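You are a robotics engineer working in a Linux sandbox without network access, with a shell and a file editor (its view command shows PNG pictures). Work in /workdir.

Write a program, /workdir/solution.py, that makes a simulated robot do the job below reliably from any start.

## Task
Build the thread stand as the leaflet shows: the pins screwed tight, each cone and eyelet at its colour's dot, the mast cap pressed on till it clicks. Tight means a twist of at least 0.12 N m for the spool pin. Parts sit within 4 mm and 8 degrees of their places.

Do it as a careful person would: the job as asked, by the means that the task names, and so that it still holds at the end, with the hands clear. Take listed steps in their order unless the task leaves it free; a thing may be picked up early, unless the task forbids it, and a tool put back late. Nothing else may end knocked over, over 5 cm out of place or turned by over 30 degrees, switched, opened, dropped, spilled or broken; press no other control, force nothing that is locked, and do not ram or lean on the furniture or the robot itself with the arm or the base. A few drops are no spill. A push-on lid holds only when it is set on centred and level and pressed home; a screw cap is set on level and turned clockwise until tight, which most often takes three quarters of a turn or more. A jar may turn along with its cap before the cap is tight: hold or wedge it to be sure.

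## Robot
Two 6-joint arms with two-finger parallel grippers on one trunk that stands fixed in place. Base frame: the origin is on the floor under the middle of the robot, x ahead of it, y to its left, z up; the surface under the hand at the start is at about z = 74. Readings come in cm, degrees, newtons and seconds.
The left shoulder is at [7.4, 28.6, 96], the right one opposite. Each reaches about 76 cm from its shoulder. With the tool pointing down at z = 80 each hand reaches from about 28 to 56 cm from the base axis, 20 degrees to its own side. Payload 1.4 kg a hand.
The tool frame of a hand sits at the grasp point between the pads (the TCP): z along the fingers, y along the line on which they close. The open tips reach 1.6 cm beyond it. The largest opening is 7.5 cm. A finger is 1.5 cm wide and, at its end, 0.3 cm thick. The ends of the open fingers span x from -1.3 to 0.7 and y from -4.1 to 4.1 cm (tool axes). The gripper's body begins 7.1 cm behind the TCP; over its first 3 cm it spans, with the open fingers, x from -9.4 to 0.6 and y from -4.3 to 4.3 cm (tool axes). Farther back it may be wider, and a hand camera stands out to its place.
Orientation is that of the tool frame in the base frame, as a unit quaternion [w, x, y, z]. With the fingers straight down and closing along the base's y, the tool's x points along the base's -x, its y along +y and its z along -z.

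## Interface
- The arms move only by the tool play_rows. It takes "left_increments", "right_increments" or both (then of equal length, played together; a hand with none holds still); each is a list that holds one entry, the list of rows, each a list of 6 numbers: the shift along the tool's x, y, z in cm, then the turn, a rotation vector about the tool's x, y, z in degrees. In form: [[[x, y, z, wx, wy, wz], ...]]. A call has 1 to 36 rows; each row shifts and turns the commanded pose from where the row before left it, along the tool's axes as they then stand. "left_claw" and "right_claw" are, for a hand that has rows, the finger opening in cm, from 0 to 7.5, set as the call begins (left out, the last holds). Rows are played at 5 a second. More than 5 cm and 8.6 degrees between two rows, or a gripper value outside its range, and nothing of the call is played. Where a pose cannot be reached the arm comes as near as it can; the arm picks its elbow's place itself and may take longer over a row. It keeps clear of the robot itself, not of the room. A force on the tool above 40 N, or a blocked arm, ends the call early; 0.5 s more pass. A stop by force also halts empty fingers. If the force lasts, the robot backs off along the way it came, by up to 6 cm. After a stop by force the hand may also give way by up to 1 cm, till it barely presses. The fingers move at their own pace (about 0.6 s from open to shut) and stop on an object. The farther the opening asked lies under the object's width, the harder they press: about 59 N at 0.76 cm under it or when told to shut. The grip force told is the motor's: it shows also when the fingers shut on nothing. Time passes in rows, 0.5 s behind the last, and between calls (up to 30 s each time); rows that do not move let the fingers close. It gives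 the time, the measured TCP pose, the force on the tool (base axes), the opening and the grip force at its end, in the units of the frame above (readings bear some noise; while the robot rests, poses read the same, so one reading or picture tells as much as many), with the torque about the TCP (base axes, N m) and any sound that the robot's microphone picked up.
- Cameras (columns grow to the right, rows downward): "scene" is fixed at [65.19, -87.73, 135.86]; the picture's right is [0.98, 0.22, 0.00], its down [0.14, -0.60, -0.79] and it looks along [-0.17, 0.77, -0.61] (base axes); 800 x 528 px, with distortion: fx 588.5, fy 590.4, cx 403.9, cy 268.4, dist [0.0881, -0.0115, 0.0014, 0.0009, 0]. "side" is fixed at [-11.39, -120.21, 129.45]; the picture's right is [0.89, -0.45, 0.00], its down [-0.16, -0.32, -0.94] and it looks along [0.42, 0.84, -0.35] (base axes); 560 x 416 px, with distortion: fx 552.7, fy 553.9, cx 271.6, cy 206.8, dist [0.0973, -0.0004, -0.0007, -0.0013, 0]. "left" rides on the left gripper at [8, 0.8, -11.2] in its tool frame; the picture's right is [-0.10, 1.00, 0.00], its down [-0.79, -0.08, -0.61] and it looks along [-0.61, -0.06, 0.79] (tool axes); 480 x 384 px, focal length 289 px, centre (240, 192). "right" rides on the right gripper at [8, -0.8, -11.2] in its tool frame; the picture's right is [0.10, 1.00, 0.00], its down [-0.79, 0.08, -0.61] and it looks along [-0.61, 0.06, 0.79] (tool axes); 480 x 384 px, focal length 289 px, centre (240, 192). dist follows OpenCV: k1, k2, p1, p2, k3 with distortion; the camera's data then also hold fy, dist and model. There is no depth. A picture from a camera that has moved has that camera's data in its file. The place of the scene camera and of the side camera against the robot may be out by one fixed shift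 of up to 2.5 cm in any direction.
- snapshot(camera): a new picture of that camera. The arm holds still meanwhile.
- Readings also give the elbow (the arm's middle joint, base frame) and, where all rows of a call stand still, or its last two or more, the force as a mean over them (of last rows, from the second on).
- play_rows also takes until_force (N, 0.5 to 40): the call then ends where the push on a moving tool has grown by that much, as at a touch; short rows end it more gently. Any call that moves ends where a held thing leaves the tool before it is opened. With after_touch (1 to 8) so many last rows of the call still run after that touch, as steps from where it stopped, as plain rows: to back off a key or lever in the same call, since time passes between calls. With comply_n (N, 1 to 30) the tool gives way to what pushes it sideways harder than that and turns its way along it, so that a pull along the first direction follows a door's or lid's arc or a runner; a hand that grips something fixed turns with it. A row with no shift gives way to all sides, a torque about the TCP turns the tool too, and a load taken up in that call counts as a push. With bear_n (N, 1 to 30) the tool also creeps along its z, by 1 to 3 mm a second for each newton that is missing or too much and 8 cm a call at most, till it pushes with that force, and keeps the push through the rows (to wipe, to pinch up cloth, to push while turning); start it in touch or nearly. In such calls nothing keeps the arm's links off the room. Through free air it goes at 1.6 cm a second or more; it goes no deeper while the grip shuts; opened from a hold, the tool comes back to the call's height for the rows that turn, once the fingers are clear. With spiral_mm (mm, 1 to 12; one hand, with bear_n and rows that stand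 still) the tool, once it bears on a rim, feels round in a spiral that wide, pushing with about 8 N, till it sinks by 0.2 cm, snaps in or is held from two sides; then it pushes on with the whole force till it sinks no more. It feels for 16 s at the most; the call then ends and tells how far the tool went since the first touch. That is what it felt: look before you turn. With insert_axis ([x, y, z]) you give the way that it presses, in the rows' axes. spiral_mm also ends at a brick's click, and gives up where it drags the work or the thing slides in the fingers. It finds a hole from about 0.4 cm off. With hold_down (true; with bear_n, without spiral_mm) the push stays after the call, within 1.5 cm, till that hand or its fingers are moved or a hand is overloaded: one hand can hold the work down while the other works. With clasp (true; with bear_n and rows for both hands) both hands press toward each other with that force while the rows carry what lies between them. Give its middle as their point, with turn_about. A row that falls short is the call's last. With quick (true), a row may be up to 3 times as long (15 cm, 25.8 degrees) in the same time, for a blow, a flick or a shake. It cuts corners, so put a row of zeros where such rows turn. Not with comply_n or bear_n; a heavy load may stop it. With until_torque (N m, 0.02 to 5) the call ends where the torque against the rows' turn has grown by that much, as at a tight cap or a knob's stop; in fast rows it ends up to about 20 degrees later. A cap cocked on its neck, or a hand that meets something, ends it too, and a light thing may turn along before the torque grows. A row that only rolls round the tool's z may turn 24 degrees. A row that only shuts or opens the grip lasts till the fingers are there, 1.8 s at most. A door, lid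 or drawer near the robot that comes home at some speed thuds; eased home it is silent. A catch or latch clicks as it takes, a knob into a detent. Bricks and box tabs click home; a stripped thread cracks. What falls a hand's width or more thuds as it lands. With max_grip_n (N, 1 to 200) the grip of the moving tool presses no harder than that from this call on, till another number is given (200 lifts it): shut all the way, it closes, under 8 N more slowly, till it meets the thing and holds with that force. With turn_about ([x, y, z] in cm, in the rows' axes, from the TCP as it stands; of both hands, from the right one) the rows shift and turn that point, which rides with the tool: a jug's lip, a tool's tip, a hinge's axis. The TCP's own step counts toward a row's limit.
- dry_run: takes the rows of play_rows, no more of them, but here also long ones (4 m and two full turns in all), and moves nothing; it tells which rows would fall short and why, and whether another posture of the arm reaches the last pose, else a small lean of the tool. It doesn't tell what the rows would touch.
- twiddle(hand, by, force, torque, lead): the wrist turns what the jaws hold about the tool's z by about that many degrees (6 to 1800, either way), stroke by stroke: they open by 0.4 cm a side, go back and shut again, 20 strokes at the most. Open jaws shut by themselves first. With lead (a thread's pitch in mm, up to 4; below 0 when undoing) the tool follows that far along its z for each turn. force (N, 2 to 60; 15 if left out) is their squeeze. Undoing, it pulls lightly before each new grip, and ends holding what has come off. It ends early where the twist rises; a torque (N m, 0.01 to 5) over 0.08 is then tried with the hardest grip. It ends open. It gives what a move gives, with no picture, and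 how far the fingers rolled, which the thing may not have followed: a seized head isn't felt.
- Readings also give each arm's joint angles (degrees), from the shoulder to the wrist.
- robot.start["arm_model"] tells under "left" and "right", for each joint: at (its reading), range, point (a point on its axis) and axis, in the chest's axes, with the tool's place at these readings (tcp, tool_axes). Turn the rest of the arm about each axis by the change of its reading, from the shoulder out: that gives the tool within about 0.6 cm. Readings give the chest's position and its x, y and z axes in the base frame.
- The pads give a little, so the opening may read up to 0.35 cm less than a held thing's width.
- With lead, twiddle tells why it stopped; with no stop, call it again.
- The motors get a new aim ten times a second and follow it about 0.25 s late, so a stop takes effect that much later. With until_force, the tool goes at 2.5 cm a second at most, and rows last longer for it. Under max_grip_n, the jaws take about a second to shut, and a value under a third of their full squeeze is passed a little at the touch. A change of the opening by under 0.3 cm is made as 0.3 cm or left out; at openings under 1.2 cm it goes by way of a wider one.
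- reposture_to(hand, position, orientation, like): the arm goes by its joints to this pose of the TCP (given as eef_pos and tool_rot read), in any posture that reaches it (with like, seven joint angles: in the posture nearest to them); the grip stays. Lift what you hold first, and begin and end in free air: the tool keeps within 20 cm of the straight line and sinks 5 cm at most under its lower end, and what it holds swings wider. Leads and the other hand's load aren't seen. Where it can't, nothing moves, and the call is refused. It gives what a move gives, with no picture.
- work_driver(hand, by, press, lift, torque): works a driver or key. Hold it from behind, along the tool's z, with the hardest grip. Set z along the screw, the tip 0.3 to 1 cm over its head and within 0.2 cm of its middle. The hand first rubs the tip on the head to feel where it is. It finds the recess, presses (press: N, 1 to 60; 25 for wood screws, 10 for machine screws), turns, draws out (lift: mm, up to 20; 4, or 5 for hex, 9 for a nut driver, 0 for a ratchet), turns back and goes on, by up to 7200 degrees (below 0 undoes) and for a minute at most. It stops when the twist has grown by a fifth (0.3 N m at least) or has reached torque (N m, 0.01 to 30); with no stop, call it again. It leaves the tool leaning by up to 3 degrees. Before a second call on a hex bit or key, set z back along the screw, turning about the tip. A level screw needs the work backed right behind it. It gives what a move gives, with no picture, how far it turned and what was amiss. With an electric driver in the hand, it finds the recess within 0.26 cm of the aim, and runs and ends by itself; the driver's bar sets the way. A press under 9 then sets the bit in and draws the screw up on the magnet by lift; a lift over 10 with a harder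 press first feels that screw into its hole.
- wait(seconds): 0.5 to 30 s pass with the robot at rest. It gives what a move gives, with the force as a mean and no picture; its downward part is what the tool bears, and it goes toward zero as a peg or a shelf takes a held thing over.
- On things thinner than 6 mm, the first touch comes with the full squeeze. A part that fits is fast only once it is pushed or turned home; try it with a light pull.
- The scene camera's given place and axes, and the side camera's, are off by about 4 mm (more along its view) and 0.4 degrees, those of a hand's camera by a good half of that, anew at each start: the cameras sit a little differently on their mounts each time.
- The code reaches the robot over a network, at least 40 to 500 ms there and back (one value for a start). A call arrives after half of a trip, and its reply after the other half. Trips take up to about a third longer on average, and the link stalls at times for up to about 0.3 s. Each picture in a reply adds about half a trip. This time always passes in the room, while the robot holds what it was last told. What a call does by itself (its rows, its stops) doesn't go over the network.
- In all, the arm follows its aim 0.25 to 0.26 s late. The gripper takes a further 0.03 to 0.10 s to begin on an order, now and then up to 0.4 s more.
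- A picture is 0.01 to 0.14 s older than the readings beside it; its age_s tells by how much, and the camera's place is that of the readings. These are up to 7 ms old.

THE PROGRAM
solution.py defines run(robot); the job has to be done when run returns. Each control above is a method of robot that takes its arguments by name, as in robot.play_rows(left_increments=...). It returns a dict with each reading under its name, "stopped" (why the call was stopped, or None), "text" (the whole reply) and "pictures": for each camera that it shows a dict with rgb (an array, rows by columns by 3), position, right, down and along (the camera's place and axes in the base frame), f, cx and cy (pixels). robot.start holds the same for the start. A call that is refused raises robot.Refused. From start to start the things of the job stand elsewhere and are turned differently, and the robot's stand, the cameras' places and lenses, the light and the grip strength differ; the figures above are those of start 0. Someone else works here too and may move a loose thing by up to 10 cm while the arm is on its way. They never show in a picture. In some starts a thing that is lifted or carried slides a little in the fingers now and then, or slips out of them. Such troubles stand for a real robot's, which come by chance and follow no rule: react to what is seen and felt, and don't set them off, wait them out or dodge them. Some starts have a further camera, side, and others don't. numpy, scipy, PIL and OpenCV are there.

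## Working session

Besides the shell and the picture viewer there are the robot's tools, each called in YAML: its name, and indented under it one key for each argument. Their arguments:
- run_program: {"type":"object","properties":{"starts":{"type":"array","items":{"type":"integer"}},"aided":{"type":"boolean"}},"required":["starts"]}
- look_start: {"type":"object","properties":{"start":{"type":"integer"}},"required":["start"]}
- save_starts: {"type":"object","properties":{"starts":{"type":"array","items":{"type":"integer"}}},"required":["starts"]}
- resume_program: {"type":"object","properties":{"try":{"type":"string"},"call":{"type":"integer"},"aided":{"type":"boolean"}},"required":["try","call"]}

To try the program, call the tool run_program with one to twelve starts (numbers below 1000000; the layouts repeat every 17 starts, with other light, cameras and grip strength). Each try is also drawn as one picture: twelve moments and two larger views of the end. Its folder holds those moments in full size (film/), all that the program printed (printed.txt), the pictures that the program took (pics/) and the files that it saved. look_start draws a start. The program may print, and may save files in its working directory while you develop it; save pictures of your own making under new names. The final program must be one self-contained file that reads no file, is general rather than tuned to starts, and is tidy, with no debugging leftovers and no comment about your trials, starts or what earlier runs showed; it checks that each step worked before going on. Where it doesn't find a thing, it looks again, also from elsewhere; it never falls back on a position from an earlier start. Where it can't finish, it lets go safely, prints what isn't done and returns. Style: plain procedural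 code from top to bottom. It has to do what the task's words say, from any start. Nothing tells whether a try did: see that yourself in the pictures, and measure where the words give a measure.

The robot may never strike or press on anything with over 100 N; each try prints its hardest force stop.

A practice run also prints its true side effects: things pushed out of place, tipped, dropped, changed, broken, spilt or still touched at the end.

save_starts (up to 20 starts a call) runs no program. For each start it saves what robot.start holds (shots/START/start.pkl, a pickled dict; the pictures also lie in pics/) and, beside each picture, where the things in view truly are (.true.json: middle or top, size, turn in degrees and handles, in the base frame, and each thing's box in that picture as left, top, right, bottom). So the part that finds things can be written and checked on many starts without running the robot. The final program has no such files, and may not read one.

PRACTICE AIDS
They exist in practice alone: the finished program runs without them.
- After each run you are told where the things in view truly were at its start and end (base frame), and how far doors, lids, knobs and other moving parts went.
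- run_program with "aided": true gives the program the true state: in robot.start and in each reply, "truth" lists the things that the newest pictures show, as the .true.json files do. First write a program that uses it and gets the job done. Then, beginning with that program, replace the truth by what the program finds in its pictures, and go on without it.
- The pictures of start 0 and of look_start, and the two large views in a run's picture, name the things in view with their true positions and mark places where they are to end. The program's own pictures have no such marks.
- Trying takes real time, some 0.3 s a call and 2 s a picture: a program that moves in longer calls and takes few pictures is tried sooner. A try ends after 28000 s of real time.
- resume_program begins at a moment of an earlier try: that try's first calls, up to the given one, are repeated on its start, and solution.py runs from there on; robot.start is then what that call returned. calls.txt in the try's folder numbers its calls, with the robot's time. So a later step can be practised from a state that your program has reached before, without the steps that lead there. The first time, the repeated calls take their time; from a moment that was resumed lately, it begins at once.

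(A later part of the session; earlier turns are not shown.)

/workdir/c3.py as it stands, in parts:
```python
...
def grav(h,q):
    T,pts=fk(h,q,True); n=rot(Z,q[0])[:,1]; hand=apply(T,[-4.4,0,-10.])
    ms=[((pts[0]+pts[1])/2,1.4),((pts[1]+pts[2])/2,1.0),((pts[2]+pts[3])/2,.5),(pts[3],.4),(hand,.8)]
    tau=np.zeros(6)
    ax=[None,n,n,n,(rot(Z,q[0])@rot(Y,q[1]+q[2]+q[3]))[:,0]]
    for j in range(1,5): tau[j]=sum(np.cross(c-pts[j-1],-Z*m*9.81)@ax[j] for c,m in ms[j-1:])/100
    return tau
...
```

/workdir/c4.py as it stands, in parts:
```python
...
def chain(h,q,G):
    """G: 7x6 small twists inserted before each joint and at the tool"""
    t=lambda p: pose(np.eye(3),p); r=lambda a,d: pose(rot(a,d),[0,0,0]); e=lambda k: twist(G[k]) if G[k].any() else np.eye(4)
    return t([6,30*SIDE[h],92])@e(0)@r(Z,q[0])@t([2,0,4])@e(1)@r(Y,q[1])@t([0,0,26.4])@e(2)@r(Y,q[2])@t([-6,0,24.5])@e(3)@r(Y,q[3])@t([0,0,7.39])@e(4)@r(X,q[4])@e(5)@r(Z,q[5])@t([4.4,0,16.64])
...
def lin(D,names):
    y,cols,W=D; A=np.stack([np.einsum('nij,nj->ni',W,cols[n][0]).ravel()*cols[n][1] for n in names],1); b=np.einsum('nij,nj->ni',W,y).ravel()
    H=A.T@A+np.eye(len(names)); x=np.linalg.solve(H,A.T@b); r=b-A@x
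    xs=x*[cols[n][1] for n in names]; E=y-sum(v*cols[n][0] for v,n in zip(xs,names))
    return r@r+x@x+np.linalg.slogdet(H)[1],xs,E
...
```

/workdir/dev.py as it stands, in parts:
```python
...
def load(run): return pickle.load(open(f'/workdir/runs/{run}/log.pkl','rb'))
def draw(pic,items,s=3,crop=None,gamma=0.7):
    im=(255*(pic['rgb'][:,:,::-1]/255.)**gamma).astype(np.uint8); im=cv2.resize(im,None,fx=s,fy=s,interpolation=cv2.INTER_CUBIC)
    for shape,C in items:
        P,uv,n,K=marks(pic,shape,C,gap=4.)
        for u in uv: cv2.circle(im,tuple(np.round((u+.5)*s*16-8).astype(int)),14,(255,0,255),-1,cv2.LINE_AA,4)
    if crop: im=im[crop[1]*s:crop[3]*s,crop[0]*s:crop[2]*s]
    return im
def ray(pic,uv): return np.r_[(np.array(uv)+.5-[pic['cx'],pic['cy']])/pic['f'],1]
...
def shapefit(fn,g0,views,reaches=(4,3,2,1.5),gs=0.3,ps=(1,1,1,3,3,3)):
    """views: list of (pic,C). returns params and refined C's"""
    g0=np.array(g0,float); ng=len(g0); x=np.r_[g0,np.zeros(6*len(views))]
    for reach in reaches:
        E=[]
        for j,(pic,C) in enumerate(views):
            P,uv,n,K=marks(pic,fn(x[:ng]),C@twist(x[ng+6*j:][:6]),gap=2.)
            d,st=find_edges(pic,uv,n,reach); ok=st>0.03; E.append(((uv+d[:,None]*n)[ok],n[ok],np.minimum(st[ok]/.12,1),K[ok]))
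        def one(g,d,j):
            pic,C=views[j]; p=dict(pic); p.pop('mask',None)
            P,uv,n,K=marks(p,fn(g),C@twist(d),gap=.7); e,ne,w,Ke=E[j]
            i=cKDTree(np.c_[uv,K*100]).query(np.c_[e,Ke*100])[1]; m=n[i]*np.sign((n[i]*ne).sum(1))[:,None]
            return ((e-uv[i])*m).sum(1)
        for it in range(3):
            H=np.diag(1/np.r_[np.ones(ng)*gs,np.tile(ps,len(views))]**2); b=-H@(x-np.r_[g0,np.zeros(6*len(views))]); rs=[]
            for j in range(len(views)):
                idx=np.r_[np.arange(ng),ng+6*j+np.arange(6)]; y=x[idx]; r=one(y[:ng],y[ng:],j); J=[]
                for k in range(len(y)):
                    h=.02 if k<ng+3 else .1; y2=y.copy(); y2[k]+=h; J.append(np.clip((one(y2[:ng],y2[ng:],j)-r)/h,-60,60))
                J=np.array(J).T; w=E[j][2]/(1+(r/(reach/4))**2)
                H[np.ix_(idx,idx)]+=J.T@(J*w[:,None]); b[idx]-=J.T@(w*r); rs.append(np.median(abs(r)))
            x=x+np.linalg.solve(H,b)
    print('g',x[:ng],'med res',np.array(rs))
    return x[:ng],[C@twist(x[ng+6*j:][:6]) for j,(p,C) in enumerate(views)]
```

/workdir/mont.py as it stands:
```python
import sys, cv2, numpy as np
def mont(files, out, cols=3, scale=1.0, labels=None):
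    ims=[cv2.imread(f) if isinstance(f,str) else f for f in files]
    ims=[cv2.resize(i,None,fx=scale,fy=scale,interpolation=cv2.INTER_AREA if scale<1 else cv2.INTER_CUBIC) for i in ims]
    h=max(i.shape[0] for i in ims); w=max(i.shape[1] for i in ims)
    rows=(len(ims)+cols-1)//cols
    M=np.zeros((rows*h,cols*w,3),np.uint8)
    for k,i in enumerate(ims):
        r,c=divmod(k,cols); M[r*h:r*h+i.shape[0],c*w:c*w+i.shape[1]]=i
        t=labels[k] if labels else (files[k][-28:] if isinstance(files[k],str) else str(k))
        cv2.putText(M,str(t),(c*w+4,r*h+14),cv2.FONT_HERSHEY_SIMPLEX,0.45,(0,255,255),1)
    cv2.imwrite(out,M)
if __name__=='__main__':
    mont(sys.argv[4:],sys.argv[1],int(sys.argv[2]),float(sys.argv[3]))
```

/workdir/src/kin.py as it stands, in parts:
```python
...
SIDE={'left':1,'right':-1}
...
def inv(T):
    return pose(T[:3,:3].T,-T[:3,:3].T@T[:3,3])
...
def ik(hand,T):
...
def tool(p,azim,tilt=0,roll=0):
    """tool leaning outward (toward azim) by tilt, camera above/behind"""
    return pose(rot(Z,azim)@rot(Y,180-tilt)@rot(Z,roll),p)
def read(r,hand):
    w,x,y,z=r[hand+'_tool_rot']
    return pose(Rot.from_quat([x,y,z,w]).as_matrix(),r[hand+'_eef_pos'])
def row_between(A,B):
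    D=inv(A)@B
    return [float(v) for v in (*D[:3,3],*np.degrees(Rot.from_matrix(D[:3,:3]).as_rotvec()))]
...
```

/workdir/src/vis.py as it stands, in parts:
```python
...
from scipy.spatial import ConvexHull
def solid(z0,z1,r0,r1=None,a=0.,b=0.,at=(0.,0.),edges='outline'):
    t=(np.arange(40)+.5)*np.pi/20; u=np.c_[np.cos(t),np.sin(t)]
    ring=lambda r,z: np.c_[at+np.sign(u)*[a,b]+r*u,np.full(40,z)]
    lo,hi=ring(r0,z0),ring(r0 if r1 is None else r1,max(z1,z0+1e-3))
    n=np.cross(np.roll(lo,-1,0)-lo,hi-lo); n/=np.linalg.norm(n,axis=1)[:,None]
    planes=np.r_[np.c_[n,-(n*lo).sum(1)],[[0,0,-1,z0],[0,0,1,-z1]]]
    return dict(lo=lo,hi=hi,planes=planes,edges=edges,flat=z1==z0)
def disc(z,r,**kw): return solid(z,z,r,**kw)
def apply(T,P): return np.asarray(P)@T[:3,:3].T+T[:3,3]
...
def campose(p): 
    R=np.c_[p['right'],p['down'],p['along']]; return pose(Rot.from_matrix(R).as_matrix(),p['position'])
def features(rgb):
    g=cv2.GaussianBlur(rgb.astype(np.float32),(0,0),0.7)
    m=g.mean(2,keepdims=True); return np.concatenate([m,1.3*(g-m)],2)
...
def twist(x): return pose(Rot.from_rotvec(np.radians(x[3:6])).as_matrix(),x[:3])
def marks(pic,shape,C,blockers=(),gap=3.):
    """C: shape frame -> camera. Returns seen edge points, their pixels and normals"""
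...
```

View /workdir/v/a.png

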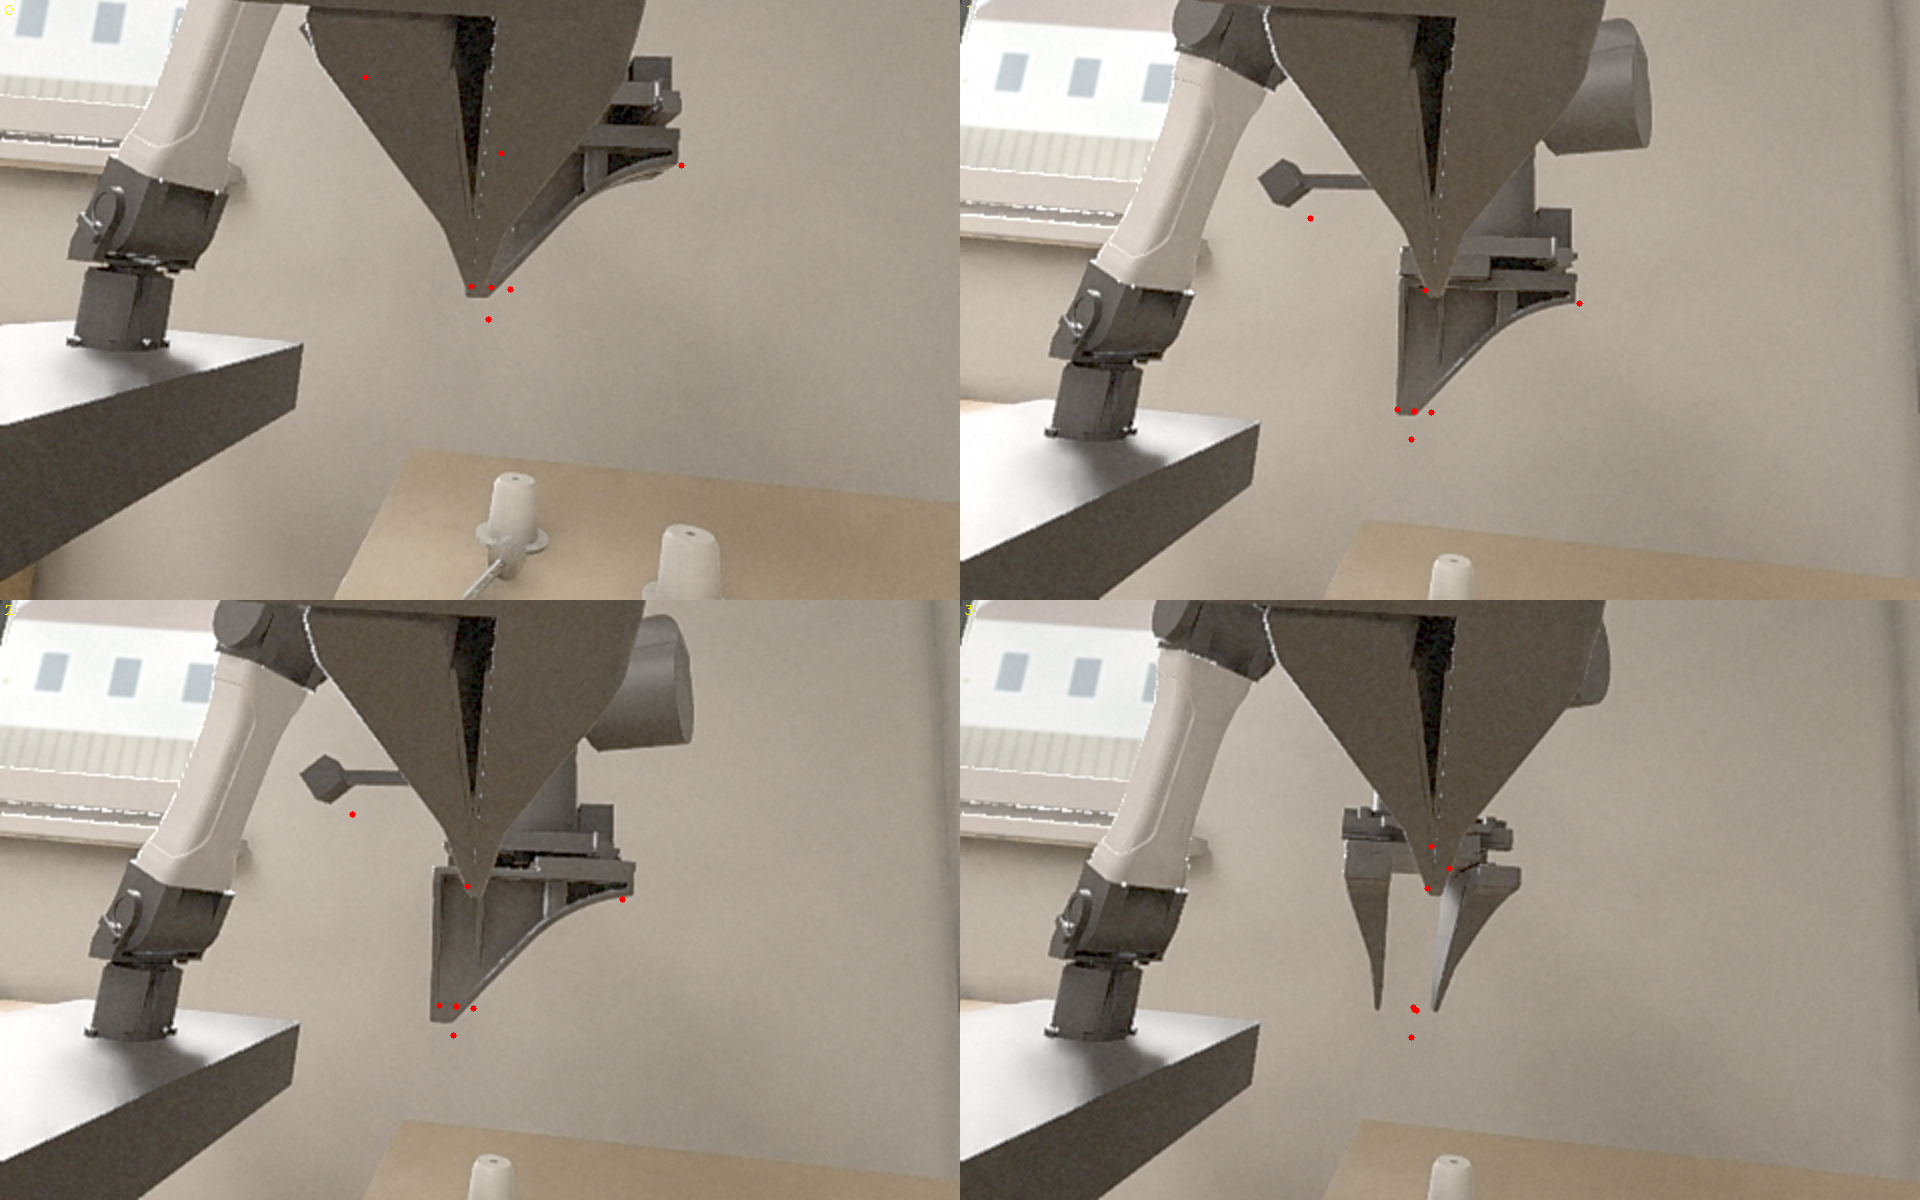

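```bash
cd /workdir; python3 - <<'E'
s=open('src/vis.py').read()
a=s.index('def solid'); b=s.index('def disc')
s=s[:a]+'''def prism(lo,hi,edges='outline'):
    lo,hi=np.array(lo,float),np.array(hi,float); flat=hi[0,2]-lo[0,2]<.01
    n=np.cross(np.roll(lo,-1,0)-lo,hi-lo); n/=np.linalg.norm(n,axis=1)[:,None]
    planes=np.r_[np.c_[n,-(n*lo).sum(1)],[[0,0,-1,lo[0,2]],[0,0,1,-hi[0,2]]]]
    return dict(lo=lo,hi=hi,planes=planes,edges=edges,flat=flat)
def solid(z0,z1,r0,r1=None,a=0.,b=0.,at=(0.,0.),edges='outline'):
    t=(np.arange(40)+.5)*np.pi/20; u=np.c_[np.cos(t),np.sin(t)]
    ring=lambda r,z: np.c_[at+np.sign(u)*[a,b]+r*u,np.full(40,z)]
    return prism(ring(r0,z0),ring(r0 if r1 is None else r1,max(z1,z0+1e-3)),edges)
def rectangle(x0,x1,y0,y1,z):
    y0,y1=sorted((y0,y1)); return [[x1,y0,z],[x1,y1,z],[x0,y1,z],[x0,y0,z]]
'''+s[b:]
open('src/vis.py','w').write(s)
E
python3 - <<'E'
from dev import *
L=load('005_start0')
for h,i in(('left',8),('right',12)):
    e=L[i]; p=e['pic']; M=inv(read(e['r'],h))@campose(p); print(h,M[:3].round(4).tolist())
    g=p['rgb'].astype(float).mean(2)
    for v in list(range(152,200,6))+list(range(200,300,12)):
        d=np.where(g[v,140:360]<70)[0]+140
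        if len(d)==0: continue
        o=[]
        for u in(d[0]-.5,d[-1]+.5):
            r=M[:3,:3]@ray(p,(u,v)); o.append(M[:3,3]+r*(0.65-M[0,3])/r[0])
        print(v,d[0],d[-1],o[0][1:],o[1][1:])
Ms={h:[] for h in SIDE}
for s in range(17):
    d=pickle.load(open(f'shots/{s}/start.pkl','rb'))
    for h in SIDE: Ms[h].append(inv(read(d,h))@campose(d['pictures'][h]))
for h in SIDE: print(np.mean(Ms[h],0).round(4).tolist(),np.std(Ms[h],0).max())
print([ (e['tag'],e['r'][e['cam']+'_width']) for e in L[5:]])
E
```

```text
left [[-0.0991, -0.787, -0.609, 7.8575], [0.9951, -0.0788, -0.06, 0.8114], [-0.0008, -0.612, 0.7909, -11.186]]
158 238 247 [0.01 0.82] [0.49 0.74]
164 236 249 [-0.09  0.3 ] [0.57 0.2 ]
170 234 251 [-0.17 -0.19] [ 0.64 -0.32]
176 232 254 [-0.25 -0.66] [ 0.76 -0.81]
182 230 256 [-0.33 -1.1 ] [ 0.82 -1.26]
188 227 260 [-0.45 -1.52] [ 0.97 -1.7 ]
194 223 265 [-0.6 -1.9] [ 1.14 -2.12]
200 219 270 [-0.74 -2.27] [ 1.31 -2.52]
212 210 280 [-1.05 -2.95] [ 1.61 -3.25]
224 202 291 [-1.29 -3.58] [ 1.92 -3.91]
236 193 301 [-1.55 -4.15] [ 2.17 -4.5 ]
248 185 311 [-1.75 -4.68] [ 2.39 -5.04]
260 176 318 [-1.97 -5.16] [ 2.5  -5.53]
272 168 322 [-2.15 -5.62] [ 2.52 -5.96]
284 165 359 [-2.15 -6.05] [ 3.43 -6.43]
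296 165 329 [-2.07 -6.45] [ 2.54 -6.74]
right [[0.0962, -0.7877, -0.6086, 7.9592], [0.9954, 0.0758, 0.0593, -0.6976], [-0.0006, -0.6114, 0.7913, -11.1923]]
152 281 359 [2.15 1.93] [6.62 2.67]
158 237 359 [-0.13  0.96] [6.4 2. ]
164 235 359 [-0.22  0.41] [6.19 1.38]
170 233 359 [-0.31 -0.12] [5.99 0.79]
176 230 359 [-0.43 -0.62] [5.8  0.25]
182 228 359 [-0.5  -1.08] [ 5.63 -0.27]
188 224 359 [-0.66 -1.53] [ 5.46 -0.75]
194 219 359 [-0.84 -1.96] [ 5.31 -1.21]
200 168 359 [-2.77 -2.57] [ 5.16 -1.64]
212 201 356 [-1.45 -3.12] [ 4.76 -2.45]
224 194 250 [-1.63 -3.78] [ 0.42 -3.58]
236 184 252 [-1.89 -4.38] [ 0.47 -4.17]
248 175 253 [-2.09 -4.93] [ 0.48 -4.71]
260 168 255 [-2.22 -5.42] [ 0.53 -5.21]
272 165 257 [-2.22 -5.87] [ 0.57 -5.67]
284 161 359 [-2.25 -6.28] [ 3.72 -5.89]
296 158 359 [-2.25 -6.66] [ 3.58 -6.31]
[[-0.0969, -0.7871, -0.6092, 7.8824], [0.9953, -0.0766, -0.0593, 0.8269], [0.0001, -0.6121, 0.7908, -11.1707], [0.0, 0.0, 0.0, 1.0]] 0.01923591443635227
[[0.0977, -0.7869, -0.6093, 7.9476], [0.9952, 0.0775, 0.0594, -0.7125], [0.0005, -0.6122, 0.7907, -11.1979], [0.0, 0.0, 0.0, 1.0]] 0.019209304777047048
[('w7.5', 7.5), ('w5', 4.99), ('w2.5', 2.51), ('w0', 0.0), ('w7.5', 7.5), ('w5', 4.99), ('w2.5', 2.51), ('w0', 0.0)]
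```

```bash
cd /workdir; python3 - <<'E'
s=open('dev.py').read()
s=s.replace("marks(pic,fn(x[:ng]),","marks(pic,fn(x[:ng],pic) if fn.__code__.co_argcount==2 else fn(x[:ng]),").replace("marks(p,fn(g),","marks(p,fn(g,p) if fn.__code__.co_argcount==2 else fn(g),")
open('dev.py','w').write(s)
E
cat > c6.py <<'E'
from dev import *
def fing(g,pic):
    xf,zt,tt,xb,zk,tk,xk,tr,xr,yr,y0=g; w=pic['w']/2; out=[]
    for s in(1,-1):
        r=lambda x0,ya,yb,z: rectangle(x0,xf,s*(w+ya),s*(w+yb),z)
        out+=[prism(r(xk,y0,tk,zk),r(xb,y0,tt,zt),'top'),prism(r(xr,yr,tr,-4.6),r(xk,y0,tk,zk),'sides' if 0 else None)]
    return out
V=[]
def add(p,r,h,w):
    p['feat']=features(p['rgb']); p['w']=w; m=np.zeros((384,480),bool); m[200:]=True; p['mask']=m
    V.append((p,inv(campose(p))@read(r,h)))
for s in range(17):
    d=pickle.load(open(f'shots/{s}/start.pkl','rb'))
    for h in SIDE: add(d['pictures'][h],d,h,7.5)
for s in(0,4,7,16):
    L=load(f'004_start{s}')
    for i in(2,30): add(L[i]['pic'],L[i]['r'],L[i]['cam'],0)
g=[.65,1.6,.22,-.55,-1.3,.68,-3.2,2.1,-6.3,.1,0]
V2=[]
for p,C in V:
    x,q,H=fit([(p,fing(g,p),lambda x:C@twist(x))],[.2]*3+[.25]*3,search=8,reaches=(4,3,2)); V2.append((p,C@twist(x)))
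g,Cs=shapefit(fing,g,V2,reaches=(3,2,1.5),gs=np.array([.001,.001,.2,.3,.001,.2,.4,.01,.01,.01,.05]),ps=(.2,.2,.2,.2,.2,.2))
D=np.array([row_between(C0,C) for (p,C0),C in zip(V,Cs)]); print(D[:34:2].mean(0),D[1:34:2].mean(0),D[:34].std(0)); print(D[34:]); print(D[[0,1,8,9,14,15,32,33]])
mont([draw(V[i][0],[(fing(g,V[i][0]),Cs[i])],3,(130,130,370,220)) for i in(0,1,4,7,34,37)],'v/a.png',2,1)
E
python3 c6.py
```

```text
g [ 0.65  1.6   0.23 -0.44 -1.3   0.76 -3.09  2.1  -6.3   0.1  -0.03] med res [0.08 0.07 0.08 0.08 0.08 0.08 0.05 0.06 0.1  0.09 0.05 0.09 0.06 0.1  0.1  0.2  0.1  0.08 0.08 0.08 0.08 0.15 0.08 0.19 0.09 0.09 0.13 0.16 0.07 0.05 0.09
 0.07 0.12 0.1  0.09 0.23 0.24 0.2  0.11 0.21 0.16 0.36]
[-0.05  0.08 -0.21  0.01 -0.02 -0.02] [ 0.02  0.04 -0.18  0.01 -0.02 -0.01] [0.16 0.14 0.17 0.08 0.02 0.07]
[[-0.32  0.25 -0.04 -0.01  0.02  0.  ]
 [-0.14  0.14 -0.06  0.08  0.   -0.  ]
 [-0.31  0.15 -0.13  0.    0.01 -0.  ]
 [-0.26  0.06 -0.15  0.02 -0.    0.01]
 [-0.17 -0.12 -0.06 -0.    0.01  0.02]
 [-0.11  0.27 -0.09 -0.02  0.02  0.01]
 [-0.28 -0.14 -0.18  0.03  0.01 -0.01]
 [-0.27  0.03 -0.12  0.03  0.    0.  ]]
[[ 0.    0.27 -0.24 -0.01 -0.   -0.04]
 [ 0.25  0.09 -0.38  0.07 -0.03 -0.06]
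 [-0.02  0.15 -0.16 -0.04 -0.02  0.03]
 [-0.13  0.09 -0.32  0.07  0.03 -0.06]
 [ 0.   -0.13  0.03  0.01 -0.03  0.03]
 [ 0.24  0.21 -0.31  0.    0.03 -0.04]
 [-0.02 -0.19 -0.26  0.06 -0.06 -0.05]
 [-0.07  0.07  0.02  0.11 -0.02 -0.09]]
```

View /workdir/v/a.png

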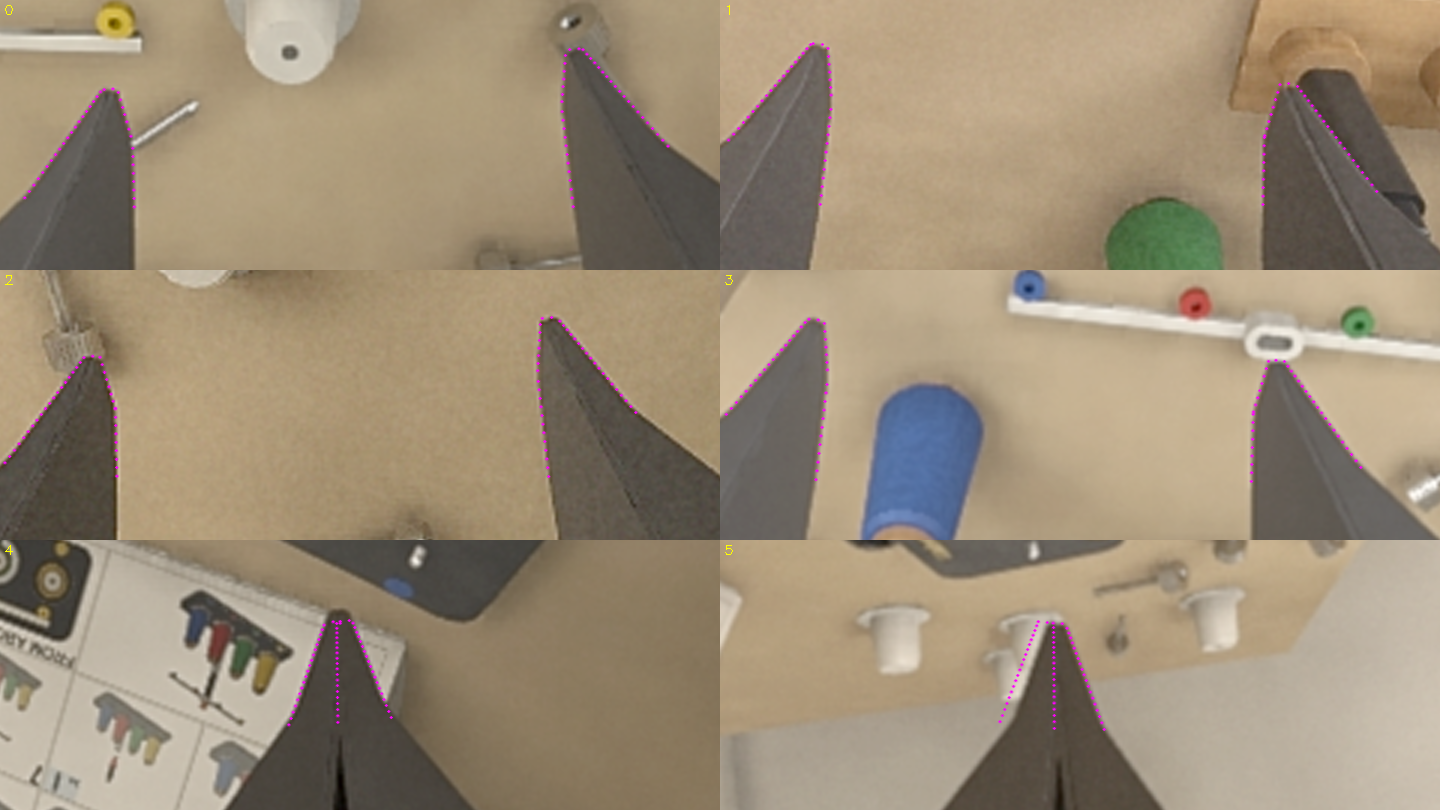

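```bash
cd /workdir; python3 - <<'E'
from c4 import *
DD=pickle.load(open('v/dd.pkl','rb'))
names=[f'{a}{j}' for a in('off','cam','obj') for j in range(6)]+['G0_0','G0_1','G0_2','G0_3','G0_4','gs3','gs4','sag1','sag2','sag3']
for k,D in DD.items():
    for n in('G0_0','G0_1','G0_2'): D[1][n]=(D[1][n][0],2.)
    c,x,E=lin(D,names); h=k[1]; p=dict(zip(names,x)); print(k,x[:6],x[18:],E.std(0).round(2))
    o=[]
    d=pickle.load(open(f'shots/{k[0]}/start.pkl','rb'))
    for T in (read(d,h),tool([40,15*SIDE[h],80],0,0),tool([40,30*SIDE[h],85],0,0),tool([50,0,80],-30*SIDE[h],30)):
        q=ik(h,T); g=grav(h,q); dq=x[:6]+np.r_[0,p['sag1']*g[1],p['sag2']*g[2],p['sag3']*g[3]+p['gs3']*np.tanh(g[3]/.1),p['gs4']*np.tanh(g[4]/.1),0]
        G=np.zeros((7,6)); G[0,:5]=x[18:23]; o.append(chain(h,q+dq,G)[:3,3]-T[:3,3])
    print('      tcp err',*o)
print(grav('left',ik('left',tool([40,15,80],0,0))),grav('left',ik('left',tool([60,15,80],0,45))))
E
```

```text
(0, 'left') [-0.74  1.1  -0.21 -2.01 -1.48 -0.72] [-0.68  0.4   0.03 -0.15 -1.04 -0.13  0.15  0.02 -0.02  0.35] [0.06 0.07 0.06 0.09 0.1  0.09]
      tcp err [-0.1  -0.33 -0.27] [ 0.12  0.03 -0.2 ] [ 0.22  0.3  -0.12] [-0.2  -0.21  0.14]
(0, 'right') [ 0.32  0.43  0.31 -0.09  2.1   0.38] [ 0.08  0.43 -0.16  0.25 -1.06  0.03  0.13  0.03  0.02  0.09] [0.06 0.12 0.08 0.12 0.06 0.14]
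      tcp err [-0.37  0.26 -0.35] [ 0.03 -0.02 -0.13] [-0.14  0.08 -0.09] [ 0.05 -0.03 -0.19]
(4, 'left') [ 1.    0.43  0.34 -2.34  2.72 -0.44] [-0.94  0.19 -0.32  0.09 -1.55  0.32  0.24  0.05 -0.06  0.43] [0.08 0.09 0.14 0.18 0.12 0.13]
      tcp err [-0.06 -0.09 -0.06] [ 0.  -0.2 -0.1] [ 0.05 -0.02 -0.07] [-0.25  0.07  0.1 ]
(4, 'right') [-0.09  0.28 -0.12  0.98 -1.85  2.3 ] [ 0.71 -0.59 -0.9  -0.11 -1.77  0.25  0.21  0.05  0.05  0.1 ] [0.06 0.07 0.05 0.08 0.09 0.09]
      tcp err [ 0.35  0.25 -0.46] [ 0.25 -0.25 -0.28] [ 0.29  0.05 -0.22] [ 0.01 -0.59 -0.68]
(7, 'left') [-0.19  0.44 -0.07 -1.86 -0.02  1.08] [-0.63  0.   -0.37  0.19 -1.58 -0.02  0.18  0.05  0.06  0.25] [0.05 0.06 0.05 0.1  0.1  0.11]
      tcp err [-0.24 -0.38 -0.37] [ 0.02 -0.13 -0.23] [ 0.04 -0.   -0.12] [-0.17 -0.17 -0.06]
(7, 'right') [ 0.87 -0.48 -0.33 -6.89  2.6   0.74] [-2.72  0.09 -0.15  0.53 -0.59  0.52  0.18  0.07  0.08 -0.29] [0.1  0.11 0.08 0.16 0.14 0.14]
      tcp err [-0.16  1.29 -0.15] [ 0.08  1.14 -0.18] [ 0.21  0.02 -0.24] [-0.7   1.7   1.31]
(16, 'left') [ 0.13  0.53  0.41  0.77  1.89 -3.08] [ 0.86  0.83 -0.33  0.07 -1.2   0.16  0.11  0.03 -0.01  0.35] [0.06 0.06 0.06 0.09 0.09 0.1 ]
      tcp err [ 0.12  0.64 -0.39] [ 0.21  0.47 -0.15] [ 0.31  0.13 -0.12] [-0.03  0.83 -0.61]
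(16, 'right') [-0.53  1.02  0.47  2.94 -0.49 -3.06] [ 1.46  0.5  -0.34 -0.14 -1.89  0.18  0.2   0.04  0.06  0.17] [0.07 0.06 0.05 0.11 0.11 0.08]
      tcp err [ 0.17  1.36 -0.51] [-0.02 -0.7  -0.11] [-0.26  0.09 -0.  ] [ 0.34 -1.3  -1.17]
[ 0.   10.48  4.78  0.    0.    0.  ] [ 0.   12.14  5.66  1.07  0.08  0.  ]
```

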